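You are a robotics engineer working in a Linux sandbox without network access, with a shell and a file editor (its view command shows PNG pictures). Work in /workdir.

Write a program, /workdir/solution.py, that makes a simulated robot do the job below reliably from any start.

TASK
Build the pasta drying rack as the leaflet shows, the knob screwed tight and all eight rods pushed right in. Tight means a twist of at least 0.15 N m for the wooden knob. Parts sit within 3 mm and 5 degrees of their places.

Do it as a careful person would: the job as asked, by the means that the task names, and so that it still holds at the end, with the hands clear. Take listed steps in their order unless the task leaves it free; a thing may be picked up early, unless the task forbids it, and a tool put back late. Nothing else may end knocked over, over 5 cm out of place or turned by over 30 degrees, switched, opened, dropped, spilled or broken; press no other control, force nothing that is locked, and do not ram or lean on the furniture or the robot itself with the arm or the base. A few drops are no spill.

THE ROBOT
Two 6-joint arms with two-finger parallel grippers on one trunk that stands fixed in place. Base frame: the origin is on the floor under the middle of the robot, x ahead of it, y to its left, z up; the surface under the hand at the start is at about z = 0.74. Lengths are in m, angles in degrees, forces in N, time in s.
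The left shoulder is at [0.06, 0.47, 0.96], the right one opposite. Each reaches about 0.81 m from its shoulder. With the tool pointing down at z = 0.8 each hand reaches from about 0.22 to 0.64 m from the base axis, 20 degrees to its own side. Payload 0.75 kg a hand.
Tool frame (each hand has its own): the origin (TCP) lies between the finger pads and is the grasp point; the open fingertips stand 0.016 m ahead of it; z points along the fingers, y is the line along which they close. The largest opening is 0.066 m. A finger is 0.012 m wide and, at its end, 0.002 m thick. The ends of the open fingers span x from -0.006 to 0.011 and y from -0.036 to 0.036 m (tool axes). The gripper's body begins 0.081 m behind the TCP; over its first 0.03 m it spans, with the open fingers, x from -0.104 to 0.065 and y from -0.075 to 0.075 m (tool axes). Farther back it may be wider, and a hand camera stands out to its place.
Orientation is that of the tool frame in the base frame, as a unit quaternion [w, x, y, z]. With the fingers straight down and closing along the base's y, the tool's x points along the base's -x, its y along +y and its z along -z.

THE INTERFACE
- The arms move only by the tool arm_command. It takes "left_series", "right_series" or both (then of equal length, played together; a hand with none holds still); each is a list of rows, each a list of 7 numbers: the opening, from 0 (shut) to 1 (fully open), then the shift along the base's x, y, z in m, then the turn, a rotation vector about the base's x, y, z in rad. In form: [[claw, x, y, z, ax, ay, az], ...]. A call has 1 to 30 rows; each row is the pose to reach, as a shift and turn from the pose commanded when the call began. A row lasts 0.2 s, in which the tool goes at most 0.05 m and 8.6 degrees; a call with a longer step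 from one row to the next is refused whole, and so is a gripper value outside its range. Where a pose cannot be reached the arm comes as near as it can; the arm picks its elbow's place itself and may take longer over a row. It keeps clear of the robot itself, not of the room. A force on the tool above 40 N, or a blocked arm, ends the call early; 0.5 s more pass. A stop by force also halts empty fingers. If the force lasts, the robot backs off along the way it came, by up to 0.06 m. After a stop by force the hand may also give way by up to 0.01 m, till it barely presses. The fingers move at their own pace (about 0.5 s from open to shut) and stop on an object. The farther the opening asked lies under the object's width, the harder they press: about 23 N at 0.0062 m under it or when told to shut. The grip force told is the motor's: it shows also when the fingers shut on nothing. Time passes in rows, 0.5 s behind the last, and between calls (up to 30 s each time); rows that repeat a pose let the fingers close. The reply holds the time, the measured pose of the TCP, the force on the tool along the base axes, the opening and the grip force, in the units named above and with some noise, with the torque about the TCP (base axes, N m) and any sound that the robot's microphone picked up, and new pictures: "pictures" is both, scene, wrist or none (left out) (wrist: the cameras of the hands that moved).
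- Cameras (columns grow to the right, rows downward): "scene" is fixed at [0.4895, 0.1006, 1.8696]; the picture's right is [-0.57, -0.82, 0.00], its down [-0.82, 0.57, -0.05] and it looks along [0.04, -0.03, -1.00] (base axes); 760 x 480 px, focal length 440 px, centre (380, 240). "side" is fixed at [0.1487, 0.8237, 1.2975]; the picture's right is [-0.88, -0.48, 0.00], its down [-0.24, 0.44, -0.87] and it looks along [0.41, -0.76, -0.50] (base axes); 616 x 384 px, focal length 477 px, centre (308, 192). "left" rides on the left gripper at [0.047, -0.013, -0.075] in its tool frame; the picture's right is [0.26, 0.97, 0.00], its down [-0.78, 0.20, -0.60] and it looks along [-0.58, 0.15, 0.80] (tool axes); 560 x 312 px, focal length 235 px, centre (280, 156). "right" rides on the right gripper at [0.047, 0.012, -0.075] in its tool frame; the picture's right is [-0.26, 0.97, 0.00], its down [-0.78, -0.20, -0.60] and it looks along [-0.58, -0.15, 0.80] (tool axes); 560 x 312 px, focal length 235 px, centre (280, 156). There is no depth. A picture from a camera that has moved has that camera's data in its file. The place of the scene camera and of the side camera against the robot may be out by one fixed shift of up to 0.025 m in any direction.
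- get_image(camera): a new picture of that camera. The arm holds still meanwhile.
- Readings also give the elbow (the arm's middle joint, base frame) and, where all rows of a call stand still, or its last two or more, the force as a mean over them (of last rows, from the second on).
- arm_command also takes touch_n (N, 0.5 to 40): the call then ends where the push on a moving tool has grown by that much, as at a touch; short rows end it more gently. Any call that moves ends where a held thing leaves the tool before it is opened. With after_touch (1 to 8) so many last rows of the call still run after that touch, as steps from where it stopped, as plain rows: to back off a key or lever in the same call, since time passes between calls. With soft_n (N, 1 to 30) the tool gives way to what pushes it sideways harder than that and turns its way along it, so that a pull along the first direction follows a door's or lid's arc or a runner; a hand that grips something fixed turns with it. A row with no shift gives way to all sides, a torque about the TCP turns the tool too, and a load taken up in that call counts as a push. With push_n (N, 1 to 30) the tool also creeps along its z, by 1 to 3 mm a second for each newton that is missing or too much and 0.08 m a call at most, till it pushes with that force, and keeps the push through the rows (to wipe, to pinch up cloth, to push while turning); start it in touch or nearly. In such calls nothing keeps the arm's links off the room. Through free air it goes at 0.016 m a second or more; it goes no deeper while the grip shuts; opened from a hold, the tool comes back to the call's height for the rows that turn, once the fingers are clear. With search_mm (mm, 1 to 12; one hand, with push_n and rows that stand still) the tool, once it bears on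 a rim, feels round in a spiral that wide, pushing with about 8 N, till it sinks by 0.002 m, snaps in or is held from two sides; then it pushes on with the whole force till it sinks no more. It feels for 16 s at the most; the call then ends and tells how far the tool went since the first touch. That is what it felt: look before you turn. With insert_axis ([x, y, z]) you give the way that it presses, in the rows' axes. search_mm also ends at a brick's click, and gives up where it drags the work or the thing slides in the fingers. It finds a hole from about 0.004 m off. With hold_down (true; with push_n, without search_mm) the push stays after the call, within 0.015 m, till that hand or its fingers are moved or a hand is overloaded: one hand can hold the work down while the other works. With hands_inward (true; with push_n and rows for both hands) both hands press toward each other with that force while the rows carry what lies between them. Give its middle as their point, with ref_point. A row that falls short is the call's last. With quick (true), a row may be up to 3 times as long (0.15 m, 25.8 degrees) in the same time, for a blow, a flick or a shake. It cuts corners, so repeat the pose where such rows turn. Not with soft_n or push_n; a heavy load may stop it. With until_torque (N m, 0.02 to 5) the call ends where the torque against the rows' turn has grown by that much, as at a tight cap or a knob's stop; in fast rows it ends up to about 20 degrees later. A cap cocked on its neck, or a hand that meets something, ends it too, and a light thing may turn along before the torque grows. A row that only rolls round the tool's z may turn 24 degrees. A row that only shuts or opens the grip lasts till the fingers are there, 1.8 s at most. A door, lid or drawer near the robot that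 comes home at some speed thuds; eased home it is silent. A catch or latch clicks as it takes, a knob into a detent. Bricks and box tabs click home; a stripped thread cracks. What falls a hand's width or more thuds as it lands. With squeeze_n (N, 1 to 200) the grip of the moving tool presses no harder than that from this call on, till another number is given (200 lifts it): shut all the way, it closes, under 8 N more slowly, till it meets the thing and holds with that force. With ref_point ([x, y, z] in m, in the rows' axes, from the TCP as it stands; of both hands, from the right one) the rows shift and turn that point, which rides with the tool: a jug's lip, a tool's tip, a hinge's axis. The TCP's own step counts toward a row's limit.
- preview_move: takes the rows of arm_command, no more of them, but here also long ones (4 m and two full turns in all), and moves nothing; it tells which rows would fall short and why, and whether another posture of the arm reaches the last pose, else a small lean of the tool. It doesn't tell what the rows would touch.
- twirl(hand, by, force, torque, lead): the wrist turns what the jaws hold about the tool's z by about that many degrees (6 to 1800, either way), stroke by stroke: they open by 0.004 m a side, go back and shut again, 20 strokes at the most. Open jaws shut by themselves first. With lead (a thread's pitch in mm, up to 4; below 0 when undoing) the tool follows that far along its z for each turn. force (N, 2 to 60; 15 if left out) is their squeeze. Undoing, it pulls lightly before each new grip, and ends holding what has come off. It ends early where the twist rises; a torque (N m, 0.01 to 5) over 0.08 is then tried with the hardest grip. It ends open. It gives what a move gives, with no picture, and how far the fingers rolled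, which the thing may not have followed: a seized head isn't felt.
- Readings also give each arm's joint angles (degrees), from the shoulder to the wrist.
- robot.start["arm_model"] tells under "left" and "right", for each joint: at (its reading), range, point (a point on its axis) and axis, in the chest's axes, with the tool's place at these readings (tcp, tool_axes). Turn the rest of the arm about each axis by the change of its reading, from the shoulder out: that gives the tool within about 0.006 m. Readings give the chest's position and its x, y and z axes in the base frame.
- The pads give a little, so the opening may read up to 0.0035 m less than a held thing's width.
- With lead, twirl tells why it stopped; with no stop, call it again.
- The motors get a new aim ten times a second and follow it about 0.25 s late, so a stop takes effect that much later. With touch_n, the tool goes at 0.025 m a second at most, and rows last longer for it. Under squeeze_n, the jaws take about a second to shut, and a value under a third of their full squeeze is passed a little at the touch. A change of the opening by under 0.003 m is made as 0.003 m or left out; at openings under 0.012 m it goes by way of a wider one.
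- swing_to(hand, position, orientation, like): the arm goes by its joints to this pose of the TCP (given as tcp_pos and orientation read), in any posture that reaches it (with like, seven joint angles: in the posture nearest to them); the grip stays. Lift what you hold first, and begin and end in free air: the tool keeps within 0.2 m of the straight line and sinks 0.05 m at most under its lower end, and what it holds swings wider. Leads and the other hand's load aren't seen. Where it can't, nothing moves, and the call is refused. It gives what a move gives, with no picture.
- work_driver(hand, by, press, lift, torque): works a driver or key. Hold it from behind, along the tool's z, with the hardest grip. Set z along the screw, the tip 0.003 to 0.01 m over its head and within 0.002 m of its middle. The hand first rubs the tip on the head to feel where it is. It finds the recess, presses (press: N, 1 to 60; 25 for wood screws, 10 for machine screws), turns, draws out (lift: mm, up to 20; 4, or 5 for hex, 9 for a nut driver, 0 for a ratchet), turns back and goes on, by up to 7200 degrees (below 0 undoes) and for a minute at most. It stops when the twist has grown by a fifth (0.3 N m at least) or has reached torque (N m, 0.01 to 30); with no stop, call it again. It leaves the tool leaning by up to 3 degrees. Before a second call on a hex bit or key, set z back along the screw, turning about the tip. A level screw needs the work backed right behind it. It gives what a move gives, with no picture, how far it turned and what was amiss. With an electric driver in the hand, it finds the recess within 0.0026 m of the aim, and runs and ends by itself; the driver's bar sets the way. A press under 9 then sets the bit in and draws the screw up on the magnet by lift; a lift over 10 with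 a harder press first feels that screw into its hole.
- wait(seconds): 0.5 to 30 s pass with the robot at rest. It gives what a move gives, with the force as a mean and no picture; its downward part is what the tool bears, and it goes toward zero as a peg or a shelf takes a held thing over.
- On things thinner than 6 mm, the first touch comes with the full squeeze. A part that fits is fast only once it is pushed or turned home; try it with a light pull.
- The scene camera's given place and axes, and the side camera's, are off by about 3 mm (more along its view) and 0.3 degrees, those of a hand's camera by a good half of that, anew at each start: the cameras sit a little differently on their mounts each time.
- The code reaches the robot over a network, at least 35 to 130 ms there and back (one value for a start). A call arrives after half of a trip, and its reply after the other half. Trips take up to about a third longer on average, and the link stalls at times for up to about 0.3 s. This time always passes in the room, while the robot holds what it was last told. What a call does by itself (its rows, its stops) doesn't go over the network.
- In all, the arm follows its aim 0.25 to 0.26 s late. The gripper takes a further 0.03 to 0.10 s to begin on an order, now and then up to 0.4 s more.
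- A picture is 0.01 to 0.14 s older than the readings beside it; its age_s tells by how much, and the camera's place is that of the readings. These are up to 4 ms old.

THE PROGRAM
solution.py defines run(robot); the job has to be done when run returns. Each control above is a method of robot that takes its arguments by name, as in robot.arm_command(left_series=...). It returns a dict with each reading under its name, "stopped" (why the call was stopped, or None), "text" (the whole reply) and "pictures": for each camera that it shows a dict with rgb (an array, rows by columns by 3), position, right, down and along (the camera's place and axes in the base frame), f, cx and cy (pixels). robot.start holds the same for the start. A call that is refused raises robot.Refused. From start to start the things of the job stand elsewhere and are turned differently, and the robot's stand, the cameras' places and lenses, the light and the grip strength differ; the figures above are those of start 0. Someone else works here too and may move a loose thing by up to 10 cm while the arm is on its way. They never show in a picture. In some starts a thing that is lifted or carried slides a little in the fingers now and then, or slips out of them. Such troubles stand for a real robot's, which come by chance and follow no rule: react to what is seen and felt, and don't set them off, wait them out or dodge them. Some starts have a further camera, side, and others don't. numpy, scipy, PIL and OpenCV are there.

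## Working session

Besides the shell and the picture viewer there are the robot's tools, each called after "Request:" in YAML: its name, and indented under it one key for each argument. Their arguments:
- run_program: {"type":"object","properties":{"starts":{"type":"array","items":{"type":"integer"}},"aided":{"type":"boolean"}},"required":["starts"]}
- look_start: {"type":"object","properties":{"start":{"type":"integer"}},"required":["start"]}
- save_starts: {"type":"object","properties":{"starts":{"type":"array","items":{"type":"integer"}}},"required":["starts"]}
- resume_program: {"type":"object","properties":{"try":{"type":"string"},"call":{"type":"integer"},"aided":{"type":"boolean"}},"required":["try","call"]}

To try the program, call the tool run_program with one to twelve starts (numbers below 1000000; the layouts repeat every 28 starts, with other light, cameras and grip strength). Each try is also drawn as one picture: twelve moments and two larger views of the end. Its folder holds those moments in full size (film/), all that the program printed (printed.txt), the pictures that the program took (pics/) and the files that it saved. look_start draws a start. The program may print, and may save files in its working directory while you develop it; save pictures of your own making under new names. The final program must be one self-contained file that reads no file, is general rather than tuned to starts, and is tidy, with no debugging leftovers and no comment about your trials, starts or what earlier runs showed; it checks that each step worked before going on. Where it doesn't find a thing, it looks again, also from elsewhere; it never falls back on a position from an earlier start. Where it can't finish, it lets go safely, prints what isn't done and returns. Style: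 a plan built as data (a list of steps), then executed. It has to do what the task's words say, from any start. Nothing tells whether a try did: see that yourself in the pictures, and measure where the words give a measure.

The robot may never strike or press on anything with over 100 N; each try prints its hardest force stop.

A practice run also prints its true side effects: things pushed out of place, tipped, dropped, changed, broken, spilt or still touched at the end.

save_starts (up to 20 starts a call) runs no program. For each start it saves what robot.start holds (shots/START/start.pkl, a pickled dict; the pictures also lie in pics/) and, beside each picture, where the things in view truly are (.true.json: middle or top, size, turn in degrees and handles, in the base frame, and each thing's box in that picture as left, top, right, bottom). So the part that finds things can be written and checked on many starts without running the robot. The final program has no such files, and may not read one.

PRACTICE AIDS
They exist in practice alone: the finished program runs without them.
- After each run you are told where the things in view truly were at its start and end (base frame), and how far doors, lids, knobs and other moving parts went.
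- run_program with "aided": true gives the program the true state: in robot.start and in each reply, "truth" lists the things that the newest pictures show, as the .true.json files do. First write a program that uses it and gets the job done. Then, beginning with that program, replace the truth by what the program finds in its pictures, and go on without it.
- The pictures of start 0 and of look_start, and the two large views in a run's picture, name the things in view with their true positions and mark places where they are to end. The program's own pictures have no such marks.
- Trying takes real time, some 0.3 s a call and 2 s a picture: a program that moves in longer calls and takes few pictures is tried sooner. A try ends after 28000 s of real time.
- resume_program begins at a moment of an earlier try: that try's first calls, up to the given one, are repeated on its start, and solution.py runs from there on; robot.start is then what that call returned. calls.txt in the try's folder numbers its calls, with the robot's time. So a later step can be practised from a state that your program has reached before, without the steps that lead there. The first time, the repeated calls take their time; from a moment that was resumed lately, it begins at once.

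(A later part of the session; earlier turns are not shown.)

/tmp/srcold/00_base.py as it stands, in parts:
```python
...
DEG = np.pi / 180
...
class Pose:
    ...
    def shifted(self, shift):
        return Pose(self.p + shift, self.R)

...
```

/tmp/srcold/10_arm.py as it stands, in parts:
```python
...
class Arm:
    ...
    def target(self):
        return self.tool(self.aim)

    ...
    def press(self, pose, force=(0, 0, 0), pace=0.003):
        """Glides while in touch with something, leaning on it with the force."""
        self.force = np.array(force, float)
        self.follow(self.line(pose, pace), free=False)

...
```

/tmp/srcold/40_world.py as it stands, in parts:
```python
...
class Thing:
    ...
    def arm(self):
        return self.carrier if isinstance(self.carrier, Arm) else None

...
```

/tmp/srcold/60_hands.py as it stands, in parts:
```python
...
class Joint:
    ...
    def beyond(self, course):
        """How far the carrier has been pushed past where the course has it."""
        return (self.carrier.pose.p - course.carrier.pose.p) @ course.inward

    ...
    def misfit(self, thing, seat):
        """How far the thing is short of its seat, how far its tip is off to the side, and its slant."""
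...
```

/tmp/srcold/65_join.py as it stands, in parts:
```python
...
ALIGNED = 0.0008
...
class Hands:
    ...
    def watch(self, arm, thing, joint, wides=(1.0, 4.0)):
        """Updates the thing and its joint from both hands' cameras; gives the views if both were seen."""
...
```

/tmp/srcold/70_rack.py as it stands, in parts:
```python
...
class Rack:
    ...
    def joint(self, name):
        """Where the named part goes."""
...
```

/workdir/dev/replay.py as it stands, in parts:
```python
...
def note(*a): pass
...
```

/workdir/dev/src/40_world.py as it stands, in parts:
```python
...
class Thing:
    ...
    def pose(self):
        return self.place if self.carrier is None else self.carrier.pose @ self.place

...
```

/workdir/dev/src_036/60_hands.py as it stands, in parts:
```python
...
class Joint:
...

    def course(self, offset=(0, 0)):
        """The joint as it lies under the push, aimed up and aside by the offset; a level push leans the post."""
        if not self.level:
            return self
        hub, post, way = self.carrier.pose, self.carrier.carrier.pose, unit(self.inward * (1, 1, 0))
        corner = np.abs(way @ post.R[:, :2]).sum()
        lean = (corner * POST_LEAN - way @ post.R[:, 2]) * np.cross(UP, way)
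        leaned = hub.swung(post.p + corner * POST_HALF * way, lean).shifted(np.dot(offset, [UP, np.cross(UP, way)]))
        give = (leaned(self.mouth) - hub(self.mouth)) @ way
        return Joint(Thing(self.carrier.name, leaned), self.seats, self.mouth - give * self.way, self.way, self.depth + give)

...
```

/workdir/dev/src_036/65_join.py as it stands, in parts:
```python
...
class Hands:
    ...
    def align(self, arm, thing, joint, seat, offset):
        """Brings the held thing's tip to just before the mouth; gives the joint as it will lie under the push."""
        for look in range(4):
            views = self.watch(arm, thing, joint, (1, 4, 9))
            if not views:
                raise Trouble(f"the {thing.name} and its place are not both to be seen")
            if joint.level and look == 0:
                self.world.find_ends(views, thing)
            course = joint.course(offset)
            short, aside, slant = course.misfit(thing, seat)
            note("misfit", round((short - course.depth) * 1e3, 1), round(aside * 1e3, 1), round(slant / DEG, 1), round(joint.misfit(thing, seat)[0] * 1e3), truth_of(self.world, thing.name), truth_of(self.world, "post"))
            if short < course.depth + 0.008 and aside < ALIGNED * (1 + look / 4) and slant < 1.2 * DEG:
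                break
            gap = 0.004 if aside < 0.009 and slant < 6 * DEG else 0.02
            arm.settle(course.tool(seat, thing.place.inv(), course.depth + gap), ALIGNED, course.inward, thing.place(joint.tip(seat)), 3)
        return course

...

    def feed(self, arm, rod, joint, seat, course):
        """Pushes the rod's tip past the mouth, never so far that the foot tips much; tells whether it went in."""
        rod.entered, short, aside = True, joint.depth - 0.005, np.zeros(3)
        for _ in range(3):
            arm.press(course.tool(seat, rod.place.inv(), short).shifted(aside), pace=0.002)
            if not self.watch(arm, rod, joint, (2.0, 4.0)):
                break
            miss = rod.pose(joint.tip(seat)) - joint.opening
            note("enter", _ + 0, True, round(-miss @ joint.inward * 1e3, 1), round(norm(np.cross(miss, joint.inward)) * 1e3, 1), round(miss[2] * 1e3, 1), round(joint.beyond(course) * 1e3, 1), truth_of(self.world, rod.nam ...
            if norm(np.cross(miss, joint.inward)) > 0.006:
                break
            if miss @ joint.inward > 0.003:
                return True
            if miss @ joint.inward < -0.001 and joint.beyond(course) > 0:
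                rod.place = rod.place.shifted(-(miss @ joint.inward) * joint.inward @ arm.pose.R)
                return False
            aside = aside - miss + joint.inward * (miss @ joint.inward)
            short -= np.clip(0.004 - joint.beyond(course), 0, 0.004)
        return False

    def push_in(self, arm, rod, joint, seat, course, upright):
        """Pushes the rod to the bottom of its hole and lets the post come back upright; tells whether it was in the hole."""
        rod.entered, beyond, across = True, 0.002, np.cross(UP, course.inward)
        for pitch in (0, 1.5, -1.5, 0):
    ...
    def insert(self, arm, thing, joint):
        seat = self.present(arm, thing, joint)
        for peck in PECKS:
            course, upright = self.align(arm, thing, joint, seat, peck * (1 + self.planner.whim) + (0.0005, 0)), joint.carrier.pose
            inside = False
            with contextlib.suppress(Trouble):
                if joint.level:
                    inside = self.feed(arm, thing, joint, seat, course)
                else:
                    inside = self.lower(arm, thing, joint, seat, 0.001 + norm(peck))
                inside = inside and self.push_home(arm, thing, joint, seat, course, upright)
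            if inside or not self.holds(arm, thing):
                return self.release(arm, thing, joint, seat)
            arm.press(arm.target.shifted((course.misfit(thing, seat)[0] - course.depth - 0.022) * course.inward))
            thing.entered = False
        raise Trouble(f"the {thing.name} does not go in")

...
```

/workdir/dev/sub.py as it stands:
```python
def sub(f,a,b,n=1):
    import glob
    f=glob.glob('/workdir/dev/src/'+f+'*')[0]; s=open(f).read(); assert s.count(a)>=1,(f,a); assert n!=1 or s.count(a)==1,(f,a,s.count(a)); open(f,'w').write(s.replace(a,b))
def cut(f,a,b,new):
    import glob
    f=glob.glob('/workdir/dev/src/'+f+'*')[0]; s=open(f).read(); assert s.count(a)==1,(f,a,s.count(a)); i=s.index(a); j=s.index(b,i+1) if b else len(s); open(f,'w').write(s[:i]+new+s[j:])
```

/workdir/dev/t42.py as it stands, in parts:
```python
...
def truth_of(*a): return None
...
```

```bash
cd /workdir; cat dev/src/70_rack.py dev/src/90_run.py; cat dev/head.txt
```

```text
# ---------------------------------------------------------------- the steps of the job

KNOB_REACH = 0.492
KNOB_LOOSE, KNOB_TIGHT = 0.2452, 0.239
LEVELS = {"pale hub": POST_SHOULDER, "spacer": POST_SHOULDER + HUB_HEIGHT, "dark hub": POST_SHOULDER + HUB_HEIGHT + SPACER_HEIGHT}
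TWIST_SOUGHT, TWIST_ENOUGH = 0.28, 0.21
HUBS = ("pale hub", "dark hub")


def symmetries(kind):
    """The poses, in its own axes, in which a part takes up the same room."""
    turns = [Pose(R=rz(angle * DEG)) for angle in range(0, 360, 30 if kind in ("rod", "knob") else 90)]
    if kind in ("post", "knob"):
        return turns
    flip = Pose((0, 0, 2 * GRIP_POINTS[kind][0] * (kind != "rod")), rx(np.pi))
    return turns + [each @ flip for each in turns]


class Rack:
    """What it takes to build the rack."""

    def __init__(self, world):
        self.world, self.hands, self.lookout = world, Hands(world), Lookout(world)

    def survey(self):
        self.lookout.survey()

    def drags(self):
        """Ways (cost, points, small parts in the way, boxes swept) for the foot to come within the knob's reach."""
        world, foot = self.world, self.world.things["foot"]
        others = [thing for thing in world.things.values() if thing is not foot]
        boxes = [(thing, at, half) for thing in others for at, half in placed(thing.pose, thing.shape.bulk)]
        owners, boxes = np.array([box[0].name for box in boxes]), stacked([box[1:] for box in boxes])
        small, overhang = np.isin(owners, SMALL_PARTS), FOOT_HALF * np.abs(foot.pose.R[0, :2]).sum()
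        for arm, radius, angle in itertools.product(world.arms.values(), (0.475, 0.45), range(36, 70, 3)):
            goal = arm.chain.shoulder * (1, 1, 0) + radius * rz(-np.sign(arm.chain.shoulder[1]) * angle * DEG)[:, 0] + TABLE * UP
            if goal[0] - overhang < 0.215:
                continue
            cost = ((level_distance(goal, world.other(arm).chain.shoulder) - 0.58) / 0.05) ** 2
            cost += sum((max(0, 0.3 - level_distance(goal, thing.pose.p)) / 0.06) ** 2 for thing in others if thing.kind in ("rest", "holder"))
            crowding = {thing.name for thing in others if thing.name in SMALL_PARTS and level_distance(goal, thing.pose.p) < 0.15}
            aside = np.cross(UP, unit(goal - foot.pose.p))
            for bend, share in [(0, 0.5), *itertools.product((-0.1, -0.05, 0.05, 0.1), (0.15, 0.5, 0.85))]:
                corners = [foot.pose.p, foot.pose.p + share * (goal - foot.pose.p) + bend * aside, goal]
                points = np.vstack([np.linspace(a, b, 9)[1:] for a, b in zip(corners, corners[1:])])
                swept = [box for point in points for box in placed(Pose(point, foot.pose.R), foot.shape.bulk)]
                gaps = gaps_between(boxes, stacked(swept))
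                now = gaps_between(boxes, stacked(bulk_of([foot])))
                close = gaps < np.minimum(0.022, now - 0.003)
                if not (close & ~small).any():
                    blockers = [thing for thing in others if thing.name in crowding | set(owners[close])]
                    yield cost + 5 * len(blockers) + 15 * abs(bend) + 3 * norm(goal - foot.pose.p), [corners[0], *points[1::2]], blockers, swept

    def bring_foot(self):
        """Slides the foot to where a hand can turn the knob from straight above."""
        world, foot, planner = self.world, self.world.things["foot"], self.hands.planner
        for _ in range(8):
            self.lookout.review()
            if level_distance(foot.pose.p, world.nearest_arm(foot.pose.p).chain.shoulder) < KNOB_REACH:
                return
            for _, points, blockers, swept in sorted(self.drags(), key=lambda drag: drag[0] + planner.chance()):
                how = planner.drag(foot, points, blockers)
                if how:
                    break
            else:
                raise Trouble("the foot has no way to come within reach")
            note("drag", how[0].name, np.array(points)[:, :2].round(3).tolist(), [b.name for b in blockers])
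            if blockers:
                self.hands.shift(blockers[0], blockers[0].pose.p, [(at, half + 0.02) for at, half in swept])
            else:
                self.hands.drag(foot, points, *how)
            for arm in world.arms.values():
                world.park(arm)
        raise Trouble("the foot does not come within reach")

    def joint(self, name):
        """Where the named part goes."""
        things = self.world.things
        post, stack = things["post"], [things[part] for part in reversed(LEVELS) if things[part].seat is not None]
        if name == "post":
            seats = [Pose((0, 0, FOOT_HEIGHT)) @ each for each in symmetries(name)]
            return Joint(things["foot"], seats, (0, 0, FOOT_HEIGHT), -UP, TENON_LENGTH)
        if name == "knob":
            seats = [Pose((0, 0, KNOB_LOOSE)) @ each for each in symmetries(name)]
            return Joint(post, seats, (0, 0, STUD_TOP), -UP, STUD_TOP - KNOB_LOOSE, 10 * DEG, stack)
        seats = [Pose((0, 0, LEVELS[name]), rz(45 * DEG * (name == "dark hub"))) @ each for each in symmetries(name)]
        return Joint(post, seats, (0, 0, NECK_TOP), -UP, NECK_TOP - LEVELS[name], 40 * DEG,
                     [post] + [thing for thing in stack if thing.name != name])

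    def fit_part(self, name):
        if self.world.things[name].carrier is None:
            self.lookout.review()
        self.hands.join([self.world.things[name]], self.joint(name), self.world.arms.values())

    def twist(self, arm):
        return abs(arm.read("moment")[2])

    def stroke(self, arm, end, snug):
        """Turns the held knob towards the wrist's end angle; gives the twists felt in small steps once it is snug."""
        twists, way = [], np.sign(end - arm.aim[5])
        while (end - arm.aim[5]) * way > 5 * DEG:
            if snug:
                arm.roll(arm.aim[5] + way * 4 * DEG, 4 * DEG)
                twists.append(self.twist(arm))
                if max(twists) > TWIST_SOUGHT or len(twists) > 7 and min(twists[-6:]) > 0.14:
                    break
                snug = len(twists) < 6 or max(twists[-6:]) > 0.14
            else:
                stopped = arm.roll(arm.aim[5] + way * min(50 * DEG, (end - arm.aim[5]) * way), 8 * DEG, until_torque=0.1)
                snug = stopped or self.twist(arm) > 0.15
                note("turn", round(arm.aim[5] / DEG), stopped, self.twist(arm))
        return twists

    def tighten_knob(self):
        world, knob, joint = self.world, self.world.things["knob"], self.joint("knob")
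        if knob.carrier is not joint.carrier:
            self.fit_part("knob")
        arm = world.nearest_arm(knob.pose.p)
        begin, end = arm.zero[5] + np.array([-150, 150]) * DEG * arm.chain.sense

        def grip(height=0.0):
            """The wrist wound back, with the fingers round the knob's rim."""
            point = joint.carrier.pose((0, 0, knob.place.p[2] + 0.028 + height))
            q = arm.solve(Pose(point, tool_axes(heading(point - arm.chain.shoulder), 0)))
            return np.r_[q[:5], begin]

        arm.set_opening(0.048)
        postures = [grip(), np.r_[grip()[:5], 0], np.r_[grip()[:5], np.pi / 2], grip(0.03)]
        self.hands.post_hands(arm, joint, [(knob.shape, knob.pose, joint.opening)], postures)
        twists = []
        for stroke in range(16):
            if not self.hands.watch(arm, knob, joint, (1, 3)) and stroke == 0:
                raise Trouble("the knob is not to be seen on the post")
            arm.settle(arm.tool(grip()), 0.0012, tries=3)
            arm.set_opening(0)
            try:
                if not self.hands.holds(arm, knob):
                    if arm.opening < 0.015:
                        knob.lose()
                    raise Trouble("the fingers did not close on the knob")
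                arm.press(arm.target, -2.5 * UP * (knob.place.p[2] > KNOB_LOOSE - 0.002))
                twists = self.stroke(arm, end, bool(twists) and twists[-1] > 0.14)
            finally:
                arm.set_opening(0.048)
            note("stroke", stroke, round(knob.place.p[2] * 1e3, 1), twists, truth_of(world, "knob"), truth_of(world, "foot"))
            knob.seat = Pose((0, 0, max(KNOB_TIGHT, knob.seat.p[2] - 0.0008)), knob.seat.R)
            arm.glide(arm.target.shifted(0.02 * UP))
            if max(twists, default=0) > TWIST_SOUGHT or len(twists) > 7 and np.median(twists[-4:]) > TWIST_ENOUGH:
                self.hands.watch(arm, knob, joint, (1, 3))
                note("tight", knob.place.p * 1e3)
                if knob.place.p[2] > KNOB_TIGHT + 0.0028:
                    raise Trouble("the knob has seized before it is down")
                return
            arm.roll(begin, 20 * DEG)
        raise Trouble("the knob does not come tight")

    def rod_joint(self, hub, hole):
        mouth = rod_hole(hole)
        seats = [mouth @ Pose((0, 0, ROD_LENGTH / 2 - ROD_DEPTH)) @ each for each in symmetries("rod")]
        witnesses = [hub] + [self.world.things[name] for name in LEVELS if name != hub.name]
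        return Joint(hub, seats, mouth.p, -mouth.R[:, 2], ROD_DEPTH, None, witnesses)

    def rod_in(self, hub, hole):
        return next((rod for rod in self.world.all("rod") if rod.carrier is hub
                     and unit(rod.seat.p[:2]) @ rod_hole(hole).R[:2, 2] > 0.9), None)

    def fit_rod(self, name, number):
        """Fills one hole of the hub; the two holes to the left are the left hand's, the others the right's."""
        world, hub = self.world, self.world.things[name]
        if hub.order is None:
            hub.order = sorted(range(4), key=lambda hole: -(hub.pose @ rod_hole(hole)).p[1])
        rank = (0, 3, 1, 2)[number]
        hole, arm = hub.order[rank], world.arms[HANDS[rank // 2]]
        spare = [rod for rod in world.all("rod") if rod.seat is None and not rod.missing]
        spare.sort(key=lambda rod: (world.nearest_arm(rod.pose.p) is not arm, norm(rod.pose.p - hub.pose.p)))
        rod = self.rod_in(hub, hole)
        self.hands.join([rod] if rod else spare, self.rod_joint(hub, hole), [arm])

    def recover(self):
        """After a mishap: frees the hands, puts down what keeps failing, and finds what was dropped or moved."""
        world = self.world
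        for arm in world.arms.values():
            arm.rest()
            for thing in world.held(arm):
                if not self.hands.holds(arm, thing):
                    thing.lose()
            if not world.held(arm):
                arm.set_opening(max(arm.opening, 0.03))
            space = world.space(arm)
            for step in (-0.05 * arm.target.R[:, 2], 0.05 * UP) if space.gap(arm.aim) < 0.01 else ():
                q = arm.posture(arm.target.shifted(step))
                if q is not None and space.gap(q) > space.gap(arm.aim) and np.abs(q - arm.aim).max() < 0.6:
                    arm.glide(arm.tool(q), 0.006)
                    break
        for arm in world.arms.values():
            for thing in world.held(arm):
                if self.hands.planner.whim == 3 and thing.kind != "post":
                    thing.tumbled = True
                    self.hands.put_down(arm, thing, thing.pose.p)
            world.park(arm)
        self.lookout.review()

    def withdraw(self):
        """Puts down whatever is still held, and takes the hands clear."""
        for arm in self.world.arms.values():
                for thing in self.world.held(arm):
                    self.hands.put_down(arm, thing, thing.pose.p)
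            with contextlib.suppress(Trouble):
                self.world.park(arm)


# ---------------------------------------------------------------- the plan

PLAN = [
    ("find the parts", Rack.survey),
    ("bring the foot within reach", Rack.bring_foot),
    ("stand the post in the foot", Rack.fit_part, "post"),
    ("slide the pale hub onto the post", Rack.fit_part, "pale hub"),
    ("slide the spacer onto the post", Rack.fit_part, "spacer"),
    ("slide the dark hub onto the post", Rack.fit_part, "dark hub"),
    ("set the knob on the post", Rack.fit_part, "knob"),
    ("screw the knob tight", Rack.tighten_knob),
    *[(f"push rod {number + 1} into the {hub}", Rack.fit_rod, hub, number)
      for hub in HUBS for number in range(4)],
    *[(f"check rod {number + 1} of the {hub}", Rack.fit_rod, hub, number)
      for number in (0, 2, 1, 3) for hub in HUBS],
]
ATTEMPTS = 10


def carry_out(rack, action, *arguments):
    """Does one step, with new attempts after mishaps; gives the last trouble if none of them worked."""
    trouble = None
    for attempt in range(ATTEMPTS):
        rack.hands.planner.whim = attempt % 4
        try:
            if trouble and action is not Rack.survey:
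                rack.recover()
            action(rack, *arguments)
            return None
        except Exception as error:
            note("TROUBLE", error, "" if isinstance(error, Trouble) else traceback.format_exc())
            trouble = error
    return trouble


def build(rack, plan):
    for index, (title, *step) in enumerate(plan):
        note("STEP", title, rack.world.link.reading["time_s"], round(time.process_time()))
        trouble = carry_out(rack, *step)
        if trouble:
            print(f"Stopped: {trouble}. Not done: " + "; ".join(title for title, *_ in plan[index:]) + ".")
            break
        checkpoint(rack.world, title)
    else:
        print("The rack is built.")
    rack.withdraw()


def run(robot):
    build(Rack(World(Link(robot))), PLAN)
"""Builds the pasta drying rack: foot, post, pale hub, spacer, dark hub, knob and eight rods.

The parts are found by fitting their shapes to the pictures, which also tell the errors of the arms and cameras.
One hand joins each part while the other hand's camera watches, and each joint is checked before the next step.
The steps are listed in PLAN, at the end of the file.
"""
```

```bash
cd /workdir; cat dev/src/40_world.py dev/src/55_lookout.py
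```

```text
# ---------------------------------------------------------------- what the robot knows of the room

TABLE = 0.74
FURNITURE = [span((100, 1400), (-1200, 1200), (300, 1000 * TABLE)), span((-300, 190), (-700, 700), (300, 850))]
VIEW_JITTER, VIEW_ERROR = spread(0.6, 0.6, 0.13, 0.13), spread(3, 3, 0.45, 0.45)
GRIP_DEPTH = 0.008
PLAY = {"post": spread(0.2, 0.4, 0.7, 1.0), "pale hub": spread(0.25, 0.4, 0.5, 1.2), "dark hub": spread(0.25, 0.5, 0.5, 1.2),
        "spacer": spread(0.25, 0.4, 0.5, 1.2), "knob": spread(0.5, 2, 2, 0)}
DROOP = 2.3 * DEG
FOOT_DOUBT = 1.5, 0.4
FAINTNESS = {"knob": 0.08}


def camera_pose(picture):
    U, _, V = np.linalg.svd(np.array([picture["right"], picture["down"], picture["along"]], float).T)
    return Pose(picture["position"], U @ V)


def bulk_of(things):
    return [box for thing in things for box in placed(thing.pose, thing.shape.bulk)]


class Thing:
    """A thing on the table, or carried by a hand or another thing, from which its place then counts."""

    def __init__(self, name, place):
        self.name, self.place, self.carrier, self.seat = name, place, None, None
        self.missing, self.tumbled, self.entered, self.order = False, False, False, None
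        self.kind = name.rstrip("0123456789 ")
        self.shape = SHAPES[self.kind]

    @property
    def pose(self):
        return self.place if self.carrier is None else self.carrier.pose @ self.place

    @property
    def arm(self):
        return self.carrier if isinstance(self.carrier, Arm) else None

    def rests_on(self, other):
        return self is other or isinstance(self.carrier, Thing) and self.carrier.rests_on(other)

    def pose_in(self, view):
        return view.tools[self.arm.name] @ self.place if self.arm else self.pose

    def hand_over(self, carrier, seat=None):
        pose = self.pose
        self.carrier, self.seat, self.entered = carrier, seat, False
        self.place = pose if carrier is None else carrier.pose.inv() @ pose

    def lose(self):
        self.hand_over(None)
        self.missing = True

    def freedom(self, wide):
        """The unknown of its place, and how that moves it; 'wide' widens the ways in which it can slide."""
        if self.arm:
            swivel = 2.0 * wide if self.kind == "knob" else 0.7
            slide = 0.05 if self.entered else 1.5 * wide
            unknown = Unknown(np.r_[np.array([slide, 0.5, slide]) / 1000, np.array([swivel, 1.5 * wide, swivel]) * DEG])
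            return unknown, carried(self.place.shifted(-GRIP_DEPTH * UP))
        spin = min(wide * max(1.0, 0.05 / self.shape.bulk[0][1].max()), 15)
        if self.kind == "foot":
            unknown, change = Unknown(spread(2 * wide, *FOOT_DOUBT, spin)), carried(Pose(R=self.place.R))
            resting = Pose((*self.place.p[:2], TABLE), rz(self.place.yaw))
        elif self.carrier is None:
            height, tip = (2 * wide, 1.5 * wide) if self.tumbled else (0.8, 0.7 if self.kind == "post" else 0.3)
            return Unknown(spread(2 * wide, height, tip, spin)), carried(Pose(R=self.place.R))
        elif self.kind == "rod":
            out, down = unit(self.seat.p * (1, 1, 0)), -np.sign(self.carrier.pose.R[2, 2]) * UP
            tip = Pose(self.seat.p - out * ROD_LENGTH / 2, np.c_[down, np.cross(out, down), out])
            unknown = Unknown(np.r_[np.array([0.3, 0.2, 2 * wide]) / 1000, np.array([1.5, 0.7, 0]) * DEG])
            change, resting = carried(tip.inv() @ self.seat), tip @ Pose(R=ry(DROOP)) @ tip.inv() @ self.seat
        else:
            unknown = Unknown(PLAY[self.kind] * ((1, 1, 1, wide, wide, 1) if self.kind == "post" else (1, 1, wide, 1, 1, 1)))
            change, resting = np.eye(6), self.seat
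        unknown.expected = np.linalg.solve(change, self.place.step_to(resting))
        return unknown, change


class Shot:
    """A picture with the joint readings of its moment."""

    def __init__(self, world, name, picture):
        self.name, self.picture = name, picture
        self.joints = {hand: arm.read_q() for hand, arm in world.arms.items()}
        self.openings = {hand: arm.opening for hand, arm in world.arms.items()}
        if name in HANDS:
            chain, q = world.arms[name].chain, self.joints[name]
            tool, read = camera_pose(picture) @ world.told_mounts[name].inv(), chain.pose(q)
            J = chain.jacobian(q, read.p)
            miss = np.r_[tool.p - read.p, rotvec(tool.R @ read.R.T)]
            self.joints[name] = q + J.T @ np.linalg.solve(J @ J.T + 1e-4 * np.eye(6), miss)


class World:
    """Where the cameras and the things are."""

    def __init__(self, link):
        self.link = link
        self.arms = {hand: Arm(link, hand) for hand in HANDS}
        pictures = link.reading["pictures"]
        self.told_mounts = {hand: arm.read_pose().inv() @ camera_pose(pictures[hand]) for hand, arm in self.arms.items()}
        self.mounts = dict(self.told_mounts)
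        self.overhead = camera_pose(pictures["scene"])
        self.things = {}

    def all(self, kind):
        return [thing for thing in self.things.values() if thing.kind == kind]

    def nearest_arm(self, point):
        return min(self.arms.values(), key=lambda arm: norm(arm.chain.shoulder - point))

    def other(self, arm):
        return next(other for other in self.arms.values() if other is not arm)

    def held(self, arm):
        return [thing for thing in self.things.values() if thing.arm is arm]

    def shoot(self, name):
        return Shot(self, name, self.link.call("get_image", camera=name)["pictures"][name])

    def view(self, shot):
        """The shot as the present calibration explains it."""
        joints = {hand: shot.joints[hand] + arm.zero for hand, arm in self.arms.items()}
        tools = {hand: arm.chain.pose(joints[hand]).shifted(arm.shift) for hand, arm in self.arms.items()}
        view = View(shot.picture, tools[shot.name] @ self.mounts[shot.name] if shot.name in HANDS else self.overhead)
        view.name, view.tools, view.joints = shot.name, tools, joints
        for hand, arm in self.arms.items():
            if hand == shot.name:
                view.mask_fingers(tools[hand], shot.openings[hand])
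            else:
                view.solids += arm_boxes(arm, joints[hand], shot.openings[hand])
        return view

    def look(self, name):
        return self.view(self.shoot(name))

    def screened(self, view, sought):
        """The view in which all things but the sought ones only hide what is behind them."""
        view = copy.copy(view)
        view.solids = view.solids + [box for thing in self.things.values() if thing not in sought and not thing.missing
                                     for box in placed(thing.pose_in(view), thing.shape.solids)]
        return view

    def sighting(self, view, camera, guesses):
        return self.screened(view, guesses), camera, [(thing.name, thing.shape, guess) for thing, guess in guesses.items()]

    def locate(self, views, things, wide=1.0):
        """Fits the things to the views, as the first view's arm has it; the fit's 'places' are the result."""
        things = list(things)
        for thing in things:
            if isinstance(thing.carrier, Thing) and thing.carrier not in things:
                things.append(thing.carrier)
        guesses = {thing: Guess(thing.place, terms=[thing.freedom(wide)]) for thing in things}
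        for thing, guess in guesses.items():
            guess.parent = guesses.get(thing.carrier)
        sightings = []
        for view in views:
            here = {thing: Guess(thing.place, None, Guess(view.tools[thing.arm.name]), guess.terms) if thing.arm else guess
                    for thing, guess in guesses.items()}
            sightings.append(self.sighting(view, Guess(view.camera, None if view is views[0] else VIEW_ERROR), here))
        fit = Fit(sightings).search()
        fit.places = {thing: guess.relative() for thing, guess in guesses.items()}
        note("locate", [v.name for v in views], wide, {t.name: (round(fit.match.get(t.name, 0), 2), round(fit.seen.get(t.name, 0)), (g.terms[0][0].value / spread(1, 1, 1, 1)).round(1).tolist()) for t, g in guesses.items()})
        keep_fit(fit, "locate")
        return fit

    def see(self, views, wanted, others=(), wides=(1.0, 4.0), witnessed=False, least=0.5):
        """Updates the things' places; tells whether the wanted ones were found and, if 'witnessed', one of the others."""
        best, bar = None, 0.0
        for wide in wides:
            fit = self.locate(views, [*wanted, *others], wide)
            matches = [fit.match[thing.name] + FAINTNESS.get(thing.kind, 0) if fit.seen.get(thing.name, 0) > 10 else 0
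                       for thing in [*wanted, *others]]
            matches = matches[:len(wanted)] + ([max(matches[len(wanted):])] if witnessed else [])
            if min(matches) > least and sum(matches) > bar:
                best, bar = fit, sum(matches) + 0.08
            if best and min(matches) > 0.68:
                break
        if best:
            for thing, place in best.places.items():
                if thing in wanted or thing.kind != "rod":
                    thing.place = place
            for view, (_, camera, _) in zip(views, best.sightings):
                view.camera = camera.pose()
        return best is not None

    def find_ends(self, views, rod):
        """Shifts a rod along its axis if the views clearly show its ends elsewhere."""
        steps = np.arange(-125, 126) / 1000
        evidence = sum(rod_evidence(self.screened(view, [rod]), rod.pose_in(view), steps) for view in views)
        scores = np.convolve(evidence, np.abs(steps[40:-40]) <= ROD_LENGTH / 2, "valid")
        shifts = steps[85:-85]
        gains = scores - scores[shifts == 0] - 50 * np.abs(shifts)
        shift = shifts[gains.argmax()]
        note("ends", rod.name, round(shift * 1e3), round(gains.max(), 1), gains.max() > 2.5 + 280 * abs(shift))
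        if gains.max() > 2.5 + 280 * abs(shift):
            rod.place = rod.place @ Pose(shift * UP)

    def gauge(self, views, rod):
        """Updates a rod in its hub from views of the rack; tells whether they show how far it stands out."""
        unknown, change = rod.freedom(3)
        guess = Guess(rod.place, None, Guess(rod.carrier.pose), [(unknown, change)])
        fit = Fit([self.sighting(view, Guess(view.camera), {rod: guess}) for view in views]).search()
        note("gauge", rod.name, round(fit.match.get(rod.name, 0), 2), round(np.sqrt(unknown.doubt[2, 2]) * 1e3, 2), round(norm(guess.relative().p[:2]) * 1e3, 1))
        keep_fit(fit, "gauge")
        if fit.match.get(rod.name, 0) < 0.5:
            return False
        rod.place = guess.relative()
        return unknown.doubt[2, 2] < 0.00065 ** 2

    def obstacles(self, arm, ignore=(), other_at=None):
        """Boxes round all that the arm has to keep clear of."""
        other = self.other(arm)
        boxes = FURNITURE + bulk_of(thing for thing in self.things.values() if not thing.arm and thing not in ignore)
        for q in [other.aim] if other_at is None else other_at:
            boxes += [(at, half + 0.006) for at, half in arm_boxes(other, q, other.opening)]
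            boxes += [box for thing in self.held(other) for box in placed(other.tool(q) @ thing.place, thing.shape.bulk)]
        return boxes

    def space(self, arm, ignore=(), opening=None, other_at=None):
        load = [box for thing in self.held(arm) if thing not in ignore for box in placed(thing.place, thing.shape.bulk)]
        return Space(arm, arm.opening if opening is None else opening, self.obstacles(arm, ignore, other_at), load)

    def travel(self, arm, q):
        """Moves the arm to the joint angles, and the other arm out of its way first."""
        if np.abs(q - arm.aim).max() < 0.1 * DEG:
            return
        if self.space(arm).gap(q) < min(0.012, self.space(arm, other_at=[]).gap(q)):
            self.park(self.other(arm))
        try:
            path = self.space(arm).route(arm.aim, q)
        except Trouble:
            self.park(self.other(arm))
            path = self.space(arm).route(arm.aim, q)
        self.space(arm).travel(path)

    def park(self, arm):
        """Draws the arm back to its own side, out of the overhead camera's way."""
        pose = Pose((0.27, arm.chain.shoulder[1] * 1.1, 1.08), tool_axes(-arm.chain.sense * 15 * DEG, 30 * DEG))
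        q, space = arm.solve(pose), self.space(arm)
        if np.abs(q - arm.aim).max() > 6 * DEG:
            space.travel(space.route(arm.aim, q))

    def sight(self, arm, point, azimuth, tilt, roll, distance):
        """Takes a picture with the hand's camera from about this direction, or None where the arm has no room."""
        space, side = self.space(arm), arm.chain.sense
        for farther, steeper in itertools.product((0, 0.04, 0.08), (0, 12, 24, 36)):
            R = tool_axes(heading(point - arm.chain.shoulder) + side * azimuth * DEG, (tilt + steeper) * DEG, side * roll * DEG)
            q = arm.posture(Pose(point - R @ (-0.04, 0, distance + farther), R))
            if space.allows(q) and q[4] > 20 * DEG and space.gap(q) > 0.05:
                self.travel(arm, q)
                return self.shoot(arm.name)
        return None


# ---------------------------------------------------------------- finding things, and finding them again

FOUND, SURE = 1.05, 1.15
RESTING_TILTS = {"foot": (0,), "post": (90,), "rod": (90,), "knob": (0, 74, 90, 124, 180)}
SMALL_PARTS = ("pale hub", "dark hub", "spacer", "knob")


def restings(kind):
    """The ways in which a thing can lie on a level top, the most upright first."""
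    turns = [ry(tilt * DEG) for tilt in RESTING_TILTS.get(kind, (0, 90))]
    return [Pose(-(SHAPES[kind].edges[:, 0] @ R[2]).min() * UP, R) for R in turns]


def square(point, half):
    return np.clip([point[:2] - half, point[:2] + half], *WORK_AREA)


class Lookout:
    """Keeps track of the things that lie loose on the table."""

    def __init__(self, world):
        self.world = world

    def survey(self):
        world = self.world
        world.things = {}
        for arm in world.arms.values():
            arm.rest()
            world.park(arm)
        overview = world.shoot("scene")
        groups = [(kind, {kind: Pose()}) for kind in ("leaflet", "foot")]
        groups += [("rods on rest", {f"rest {i + 1}": Pose(), **{f"rod {4 * i + j + 1}": ON_REST[j] for j in range(4)}})
                   for i in range(2)]
        groups += [(kind, {kind: Pose()}) for kind in ("spacer", "dark hub", "knob", "pale hub")]
        groups += [("post in holder", {"holder": Pose(), "post": IN_HOLDER})]
        for kind, members in groups:
            quality, pose = Search(world.screened(world.view(overview), ()), kind).best()
            note("survey", kind, round(quality, 2), pose.p, round(pose.yaw / DEG))
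            for name, offset in members.items():
                world.things[name] = Thing(name, pose @ offset)
                world.things[name].missing = quality < FOUND and kind != "leaflet"
        Calibration(world).run(overview)
        for kind, members in groups:
            things = [world.things[name] for name in members]
            if things[0].missing:
                quality, pose, _ = self.hunt(things, [(kind, Pose())])[0]
                if quality < FOUND:
                    raise Trouble(f"the {kind} is nowhere to be seen")
                for thing, offset in zip(things, members.values()):
                    thing.place, thing.missing = pose @ offset, False

    def heights(self, places):
        """The height of what a thing would lie on at each of the places."""
        heights, points = np.full(len(places), TABLE), np.c_[places, np.full(len(places), TABLE)]
        for kind, half, top in (("rest", (0.065, 0.08), ROD_REST_HEIGHT - ROD_RADIUS), ("foot", FOOT_HALF, FOOT_HEIGHT)):
            for thing in self.world.all(kind):
                heights[np.all(np.abs(thing.pose.local(points)[:, :2]) < half, 1) & (not thing.missing)] = TABLE + top
        return heights

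    def search(self, view, things, ways, area=WORK_AREA):
        """How well the likeliest of the ways (kind, resting) suits the view, its pose and its kind."""
        view = self.world.screened(view, [other for other in self.world.things.values()
                                          if other.kind == "rest" or any(map(other.rests_on, things))])
        found = [(*Search(view, kind, resting).best(area, self.heights), kind) for kind, resting in ways]
        note("search", view.name, [(kind, round(q, 2), pose.p.round(3).tolist()) for q, pose, kind in found])
        return max(found, key=lambda each: each[0])

    def sights(self, spot, azimuths, distance):
        """Views of the spot from these sides, as far as a free hand has room for them."""
        world = self.world
        arms = sorted(world.arms.values(), key=lambda arm: (bool(world.held(arm)), norm(arm.chain.shoulder - spot)))
        for arm, azimuth in itertools.product(arms, azimuths):
            shot = not world.held(arm) and world.sight(arm, spot, azimuth, 15, 0, distance)
            if shot:
                yield world.view(shot)

    def hunt(self, things, ways):
        """Searches from above, then with the hands' cameras; gives the likeliest finds, the best first."""
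        world, last, found = self.world, things[0].pose.p * (1, 1, 0) + TABLE * UP, []
        for arm in world.arms.values():
            world.park(arm)
        view = world.look("scene")
        for _ in range(3):
            found.append(self.search(view, things, ways))
            view.solids = view.solids + placed(found[-1][1], SHAPES[found[-1][2]].bulk)
        grid = [np.array([x, y, TABLE]) for x in (0.4, 0.7) for y in (-0.42, -0.14, 0.14, 0.42)]
        spots = [(pose.p, 0.04) for quality, pose, _ in found if quality > 0.85]
        spots += [(spot, 0.22) for spot in [last] + sorted(grid, key=lambda spot: norm(spot - last))]
        for spot, half in spots:
            for view in itertools.islice(self.sights(spot, (0, -30, 30), 0.22), 1):
                found.append(self.search(view, things, ways, square(spot, half)))
                if found[-1][0] > SURE:
                    return found[-1:]
        return sorted(found, key=lambda each: -each[0])[:4]

    def scrutinise(self, thing):
        """Finds out from two sides how a fallen part lies, perhaps leaning on something; tells whether it is there."""
        world, first = self.world, thing.place
        body, half = max(thing.shape.bulk, key=lambda box: box[1].prod())
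        views = list(itertools.islice(self.sights(first(body.p), (-35, 35, 0), 0.09 + 1.5 * half.max()), 2))
        if not views:
            return False
        places = [first] + [self.search(view, [thing], [(thing.kind, resting)], square(first.p, 0.02 + half.max()))[1]
                            for view in views for resting in restings(thing.kind)]
        places += [place.swung(place(body.p), np.pi * UP) for place in places if thing.kind in ("post", "knob")]
        for wide, count in ((6, 4), (4, 2), (2, 1)):
            fits = []
            for place in places:
                thing.place = place
                fits.append(world.locate(views, [thing], wide))
            fits.sort(key=lambda fit: -fit.score)
            places = [fit.places[thing] for fit in fits[:count]]
            note("scrutinise", wide, [(round(fit.score), round(fit.match.get(thing.name, 0), 2), round(fit.places[thing].lean / DEG), round(heading(fit.places[thing].R[:, 2]) / DEG)) for fit in fits[:5] if fit.score > 0])
        there = fits[0].match.get(thing.name, 0) > 0.56 and fits[0].score > 20
        thing.place = places[0] if there else first
        note("scrutinised", thing.name, there, len(views), thing.pose(body.p).round(3).tolist(), round(thing.pose.lean / DEG), truth_of(world, thing.name))
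        return there

    def retrieve(self, thing):
        """Finds a thing that was moved or has fallen."""
        things, ways, yaw = [thing], [(thing.kind, resting) for resting in restings(thing.kind)[:2]], thing.pose.yaw
        if thing.kind == "post":
            things, ways = things + self.world.all("holder"), ways + [("post in holder", Pose())]
        for quality, pose, kind in self.hunt(things, ways):
            thing.place, thing.tumbled = pose, kind not in ("foot", "post in holder")
            if kind in (*SMALL_PARTS, "post") and self.scrutinise(thing) or quality > FOUND:
                break
        else:
            raise Trouble(f"the {thing.name} is nowhere to be seen")
        if kind == "post in holder":
            things[1].place, thing.place = pose, pose @ IN_HOLDER
        if kind == "foot":
            thing.place = pose @ Pose(R=rz(yaw - pose.yaw - wrap(yaw - pose.yaw, np.pi / 2)))
        thing.missing = False

    def review(self):
        """Looks from above whether the loose parts are still where they were, and finds those that are not."""
        world = self.world
        view = world.look("scene")
        for thing in world.things.values():
            if thing.carrier is None and thing.kind in COLOURS and thing.kind not in ("leaflet", "rod"):
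                standing = thing.kind == "post" and not thing.tumbled
                things = [world.things["holder"], thing] if standing else [thing]
                pose = things[0].pose
                screened = world.screened(view, [other for other in world.things.values() if any(map(other.rests_on, things))])
                search = Search(screened, "post in holder" if standing else thing.kind, Pose(R=pose.R) if thing.tumbled else Pose())
                if not thing.missing and search.shown(pose.p) > 0.9:
                    quality = search.best(square(pose.p, 0.012), lambda places: pose.p[2])[0]
                    note("review", thing.name, round(quality, 2))
                    thing.missing = quality < 0.8
        for thing in world.things.values():
            if thing.missing:
                self.retrieve(thing)
```

```bash
cd /workdir; grep -n 'STEP\|TROUBLE\|STOP' runs/036_start245/notes.txt | cut -c1-150 | head -40; cat dev/notes.py
```

```text
1:[0] STEP find the parts 0.0 1
27:[43] STEP bring the foot within reach 148.6 39
54:[70] STEP stand the post in the foot 214.9 47
95:[131] STEP slide the pale hub onto the post 321.8 57
126:[169] STEP slide the spacer onto the post 391.5 66
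152:[208] STEP slide the dark hub onto the post 459.9 73
177:[247] STEP set the knob on the post 527.3 81
204:[291] STEP screw the knob tight 603.6 91
272:[402] STOP arm_command stopped in row 5 (right hand): the torque grew by the amount asked; the commanded pose is now the measured one
278:[408] STEP push rod 1 into the pale hub 819.0 103
314:[462] STEP push rod 2 into the pale hub 912.3 118
344:[512] STEP push rod 3 into the pale hub 1007.2 130
377:[567] STEP push rod 4 into the pale hub 1110.0 144
410:[608] STEP push rod 1 into the dark hub 1189.0 158
448:[671] STEP push rod 2 into the dark hub 1309.4 173
461:[687] STOP arm_command stopped in row 9 (right hand): the held thing left the tool; the commanded pose is now the measured one
462:[688] TROUBLE the right arm was stopped in row 9 (right hand): the held thing left the tool; the commanded pose is now the measured one 
554:[829] TROUBLE the rod 7 is not in its place 
579:[859] TROUBLE the rod 8 and its place are not both to be seen 
600:[896] TROUBLE the rod 8 and its place are not both to be seen 
610:[912] TROUBLE the rod 8 and its place are not both to be seen 
620:[928] TROUBLE the rod 8 and its place are not both to be seen 
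# nt.py run a b [regex to drop]
import sys,re,glob
f=sorted(glob.glob(f'/workdir/runs/{sys.argv[1]}*'))[0]+'/notes.txt'; a,b=int(sys.argv[2]),int(sys.argv[3]); drop=sys.argv[4] if len(sys.argv)>4 else 'CHECKPOINT'
for l in open(f):
    m=re.match(r'\[(\d+)\]',l)
    if m and a<=int(m[1])<=b and not re.search(drop,l):
        l=re.sub(r'np\.(float64|str_)\(([^)]*)\)',r'\2',l.rstrip()); l=re.sub(r'(\d\.\d{3})\d+',r'\1',l); l=re.sub(r"[',]","",l); l=re.sub(r' +',' ',l); l=re.sub(r'(?<![\d.])(-?)0\.',r'\1.',l)
        if 'locate' in l: l=re.sub(r'(?<=\)) (spacer|post|pale hub|dark hub|foot): \(([.\d]+) (\d+) \[[^\]]*\]\)',r' \1:\2',l)
        print(l[:200])
```

```bash
cd /workdir; python3 dev/notes.py 036_start245 740 830 'CHECKPOINT|locate|search|review' | cut -c1-170
```

```text
[743] settle 1 [ .38 1.11 -.55]
[745] misfit 9.3 3.7 .2 26 ([.231 -.171 .998] -36.0 87) ([.315 -.08 .88] -176.0 0)
[748] settle 0 [-.19 -.41 .28]
[751] enter 0 True -.0 .1 -.1 1.3 ([.246 -.157 .995] -37.0 87) ([.32 -.076 .881] -176.0 3)
[754] enter 1 True .0 .4 .1 3.0 ([.247 -.155 .996] -38.0 88) ([.32 -.075 .882] -176.0 3)
[757] enter 2 True -.9 .0 -.1 2.8 ([.248 -.155 .996] -37.0 88) ([.321 -.075 .882] -175.0 3)
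[760] ends rod 7 2 .1 False
[760] misfit -17.9 7.7 2.4 -1 ([.23 -.177 .994] -35.0 87) ([.303 -.097 .881] -175.0 3)
[767] settle 2 [-1. .74 2.35]
[769] misfit -13.9 3.8 5.6 3 ([.217 -.194 1.001] -27.0 83) ([.283 -.119 .88] -173.0 2)
[776] settle 2 [ .08 1.12 -.2 ]
[778] misfit -13.8 5.5 4.1 3 ([.209 -.21 .996] -30.0 86) ([.272 -.132 .88] -172.0 1)
[785] settle 2 [.87 .38 2.13]
[787] misfit -16.4 15.3 4.9 0 ([.202 -.226 1.002] -46.0 95) ([.339 -.022 .84] 166.0 60)
[794] settle 2 [-1.43 .53 .77]
[797] enter 0 True -27.6 3.7 4.9 -19.6 ([.195 -.211 1.001] -32.0 90) ([.342 -.003 .839] 167.0 61)
[802] pushed [-26.64 5.87 7.03] -23.6 ([.202 -.201 1.001] -34.0 90) ([.342 -.003 .839] 167.0 61)
[805] pushed [-28.71 17.54 7.32] -21.3 ([.204 -.197 1.003] -30.0 89) ([.342 -.003 .839] 167.0 61)
[808] pushed [-32.91 11.82 3.23] -21.1 ([.207 -.194 1.001] -41.0 93) ([.342 -.003 .839] 167.0 61)
[811] pushed [-33.35 2.82 4.74] -19.0 ([.209 -.191 1.0] -36.0 91) ([.342 -.003 .839] 167.0 61)
[821] vantage right 1.7 ([.0 .2] False 31 163 .0)
[826] vantage left 1.7 ([.0 .1] False 26 158 .4)
[829] TROUBLE the rod 7 is not in its place
```

```bash
cd /workdir/dev; cat > /tmp/e1.py <<'EOF'
from sub import *
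sub('65', '''                rod.place = rod.place.shifted(-(miss @ joint.inward) * joint.inward @ arm.pose.R)
                return False
            aside = aside - miss + joint.inward * (miss @ joint.inward)
            short -= np.clip(0.004 - joint.beyond(course), 0, 0.004)
        return False
''', '''                rod.place = rod.place.shifted(-(miss @ joint.inward) * joint.inward @ arm.pose.R)
                break
            aside = aside - miss + joint.inward * (miss @ joint.inward)
            short -= np.clip(0.004 - joint.beyond(course), 0, 0.004)
        self.draw_back(arm, rod, seat, course, 0.0)
        seen = self.watch(arm, rod, joint, (2.0, 6.0))
        note("eased", bool(seen), np.array(joint.misfit(rod, seat)) * (1e3, 1e3, 1 / DEG), truth_of(self.world, rod.name), truth_of(self.world, "post"))
        return bool(seen) and joint.contains(rod, seat)
''')
sub('65', '''    def feed(self, arm, rod''', '''    def draw_back(self, arm, thing, seat, course, gap):
        """Takes the held thing's tip back to that far before the mouth."""
        arm.press(arm.target.shifted((course.misfit(thing, seat)[0] - course.depth - gap) * course.inward))

    def feed(self, arm, rod''')
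sub('65', '''            arm.press(arm.target.shifted((course.misfit(thing, seat)[0] - course.depth - 0.022) * course.inward))
            thing.entered = False
''', '''            self.draw_back(arm, thing, seat, course, 0.022)
            thing.entered = False
''')
sub('65', '''            if short < course.depth + 0.008 and aside < ALIGNED * (1 + look / 4) and slant < 1.2 * DEG:
                break
''', '''            aligned = short < course.depth + 0.008 and aside < ALIGNED * (1 + look / 4) and slant < 1.2 * DEG
            if aligned or joint.level and joint.contains(thing, seat):
                break
''')
sub('60', '''    def course(self, offset=(0, 0)):''', '''    def contains(self, thing, seat):
        short, aside, _ = self.misfit(thing, seat)
        return short < self.depth - 0.005 and aside < 0.007

    def course(self, offset=(0, 0)):''')
EOF
PYTHONPATH=. python3 /tmp/e1.py; cd ..; grep -n 'STEP\|TROUBLE\|STOP' runs/036_start244/notes.txt | cut -c1-120 | sed -n 9,40p
```

```text
315:[462] STEP screw the knob tight 961.9 125
383:[574] STOP arm_command stopped in row 5 (left hand): the torque grew by the amount asked; the commanded pose is now 
389:[580] STEP push rod 1 into the pale hub 1181.6 140
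429:[623] STEP push rod 2 into the pale hub 1272.6 161
461:[664] STEP push rod 3 into the pale hub 1350.7 177
503:[724] STEP push rod 4 into the pale hub 1449.4 196
516:[738] STOP arm_command stopped in row 8 (right hand): the held thing left the tool; the commanded pose is now the me
517:[739] TROUBLE the right arm was stopped in row 8 (right hand): the held thing left the tool; the commanded pose is n
560:[799] STEP push rod 1 into the dark hub 1602.1 228
653:[926] TROUBLE the rod 3 does not go in 
747:[1052] TROUBLE the rod 3 does not go in 
851:[1176] STEP push rod 2 into the dark hub 2278.3 403
978:[1428] TROUBLE the rod 6 does not go in 
1054:[1572] TROUBLE the right hand cannot reach there 
1071:[1595] STEP push rod 3 into the dark hub 3025.7 518
1101:[1631] STEP push rod 4 into the dark hub 3090.5 527
1146:[1692] STEP check rod 1 of the pale hub 3196.7 544
1158:[1700] STEP check rod 1 of the dark hub 3215.6 550
1176:[1712] STEP check rod 3 of the pale hub 3246.4 558
1188:[1721] STEP check rod 3 of the dark hub 3270.4 564
1202:[1733] STEP check rod 2 of the pale hub 3299.8 568
1217:[1748] STEP check rod 2 of the dark hub 3344.8 575
1253:[1794] STEP check rod 4 of the pale hub 3436.8 589
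1266:[1806] STEP check rod 4 of the dark hub 3464.6 593
```

```bash
cd /workdir; python3 dev/notes.py 036_start244 799 930 'CHECKPOINT|locate|search|review|ends' | cut -c1-140; cat dev/sv.py
```

```text
[799] gauge rod 7 .71 .23 98.4
[799] shortfall rod 7 [.49 .05 2.43] True ([.247 .038 .938] -60.0 93) ([.329 .092 .942] 33.0 0)
[799] STEP push rod 1 into the dark hub 1602.1 228
[799] fetch rod 3 .1 left [-7.94 -. 23.61] 10
[804] settle 0 [.97 .23 .72]
[806] settle 0 [ .59 -.79 .77]
[808] closed rod 3 10.8 29.2 [ 1.84 -.28 .59] ([.458 .347 .76] -106.0 90)
[812] vantage right 4.5 ([.1 .0 .0] 79 -7 234 .3)
[816] misfit 25.0 6.6 6.4 42 ([.358 .229 .989] 168.0 94) ([.33 .092 .88] 123.0 0)
[817] settle 0 [-.09 1.68 .05]
[819] misfit 21.7 5.8 .3 39 ([.365 .224 .998] 167.0 87) ([.33 .092 .88] 123.0 0)
[826] settle 2 [-.16 .23 -.15]
[828] misfit 4.1 5.8 .4 21 ([.355 .208 .997] 167.0 87) ([.33 .092 .88] 123.0 0)
[834] settle 1 [ .29 -.1 .54]
[836] misfit 5.5 2.1 .5 22 ([.361 .207 .998] 167.0 87) ([.33 .092 .88] 123.0 0)
[839] settle 0 [ .81 .35 -.24]
[842] enter 0 True 2.2 3.9 .4 1.2 ([.363 .19 .996] 167.0 87) ([.329 .085 .881] 123.0 3)
[845] misfit 16.7 7.9 2.5 34 ([.367 .217 .997] 166.0 88) ([.329 .092 .88] 123.0 0)
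[846] settle 0 [-.14 -1.23 .52]
[848] misfit 1.5 5.6 1.2 19 ([.352 .206 .998] 169.0 87) ([.329 .092 .88] 123.0 0)
[851] settle 0 [.28 .07 .75]
[853] misfit 4.6 .6 .4 22 ([.36 .207 .999] 168.0 87) ([.329 .092 .88] 123.0 0)
[856] enter 0 True .2 2.1 2.0 -.8 ([.359 .192 .999] 168.0 87) ([.328 .086 .881] 123.0 3)
[859] enter 1 True .4 3.6 3.2 2.0 ([.361 .189 .996] 168.0 90) ([.33 .084 .882] 123.0 3)
[862] enter 2 True .2 3.1 2.6 1.3 ([.36 .19 .992] 168.0 92) ([.33 .085 .881] 122.0 3)
[865] misfit 22.9 6.1 7.9 40 ([.362 .214 .993] 168.0 93) ([.331 .086 .881] 122.0 3)
[869] settle 1 [-.11 -.28 .68]
[871] misfit 20.1 2.7 1.7 37 ([.368 .209 .999] 165.0 86) ([.331 .086 .881] 122.0 3)
[878] settle 2 [.37 .87 .11]
[880] misfit 6.1 1.7 .4 23 ([.362 .195 .995] 165.0 87) ([.331 .086 .881] 122.0 3)
[883] settle 0 [-.27 -.85 -.3 ]
[885] misfit 3.4 4.8 .7 20 ([.361 .193 .994] 165.0 88) ([.331 .086 .881] 122.0 3)
[891] settle 1 [-.36 .27 .3 ]
[894] enter 0 True 2.4 2.1 -1.3 .6 ([.366 .189 .995] 165.0 87) ([.332 .084 .881] 122.0 3)
[897] misfit 5.8 1.7 .3 23 ([.369 .205 .995] 165.0 87) ([.333 .091 .88] 122.0 0)
[900] settle 0 [-.16 .36 -.18]
[902] misfit 4.6 .3 .4 22 ([.368 .203 .996] 165.0 87) ([.333 .091 .88] 122.0 0)
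[905] enter 0 True 2.1 .3 -.2 .5 ([.366 .189 .996] 166.0 87) ([.332 .085 .881] 122.0 3)
[908] misfit 17.1 7.3 1.1 34 ([.371 .216 .997] 165.0 87) ([.333 .091 .88] 122.0 0)
[912] settle 1 [-.16 .23 -.5 ]
[914] misfit 3.9 6.0 1.2 21 ([.359 .205 .996] 166.0 87) ([.333 .091 .88] 122.0 0)
[917] settle 0 [ .44 -.38 -.34]
[919] misfit 3.7 1.0 .1 21 ([.367 .203 .996] 165.0 87) ([.333 .091 .88] 122.0 0)
[922] enter 0 True 1.3 1.5 -.3 -.2 ([.364 .19 .996] 166.0 87) ([.332 .085 .881] 122.0 3)
[925] enter 1 True 1.6 .5 .2 3.0 ([.366 .186 .997] 166.0 87) ([.333 .083 .882] 122.0 4)
[926] TROUBLE the rod 3 does not go in
exec(open('/workdir/dev/load.py').read())
import re
R=[]
for d in sorted(glob.glob(f'/workdir/runs/{sys.argv[1]}*')):
    S=pickle.load(open(d+'/servo.pkl','rb')); st=pickle.load(open('/workdir/shots/0/start.pkl','rb')); ch={h:Chain(st,h) for h in HANDS}
    for call,h,free,path,n,way,turned,q,force,t1,t2,zero in S:
        R.append((free,n,force.any(),*(ch[h].pose(q).p-ch[h].pose(path[-1]).p)*1e3,*(q-path[-1])/DEG,*way,*np.abs(path[-1]-turned)/DEG))
    A=[(int(m[1]),norm([float(x) for x in m[2].split()])) for m in re.finditer(r'settle (\d) \[(.*)\]',open(d+'/notes.txt').read())]; A=np.array(A)
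    print(d[-12:],'settle tries',np.bincount(A[:,0].astype(int)),'miss',np.percentile(A[:,1],[50,90,99]),'trim',(S[-1][9]/DEG).round(1),(S[-1][10]/DEG).round(1))
R=np.array(R,float)
for name,m in (('free',R[:,0]==1),('press',(R[:,0]==0)&(R[:,2]==0))):
    print(name,m.sum(),'xyz mean',R[m,3:6].mean(0),'sd',R[m,3:6].std(0),'norm',np.percentile(np.linalg.norm(R[m,3:6],axis=1),[50,75,90,99]))
m0=R[:,0]==1
for j in range(5):
    print('joint',j,end=': ')
    for lo,hi in((0,.15),(.15,.35),(.35,.7),(.7,1.5),(1.5,4),(4,999)):
        m=m0&(R[:,18+j]>=lo)&(R[:,18+j]<hi)&(R[:,12+j]!=0); e=R[m,6+j]*R[m,12+j]; print(f'<{hi}: {m.sum()} {e.mean():.2f}±{e.std():.2f}',end=' | ')
    m=m0&(R[:,12+j]==0); print('still',m.sum(),round(R[m,6+j].std(),2))
```

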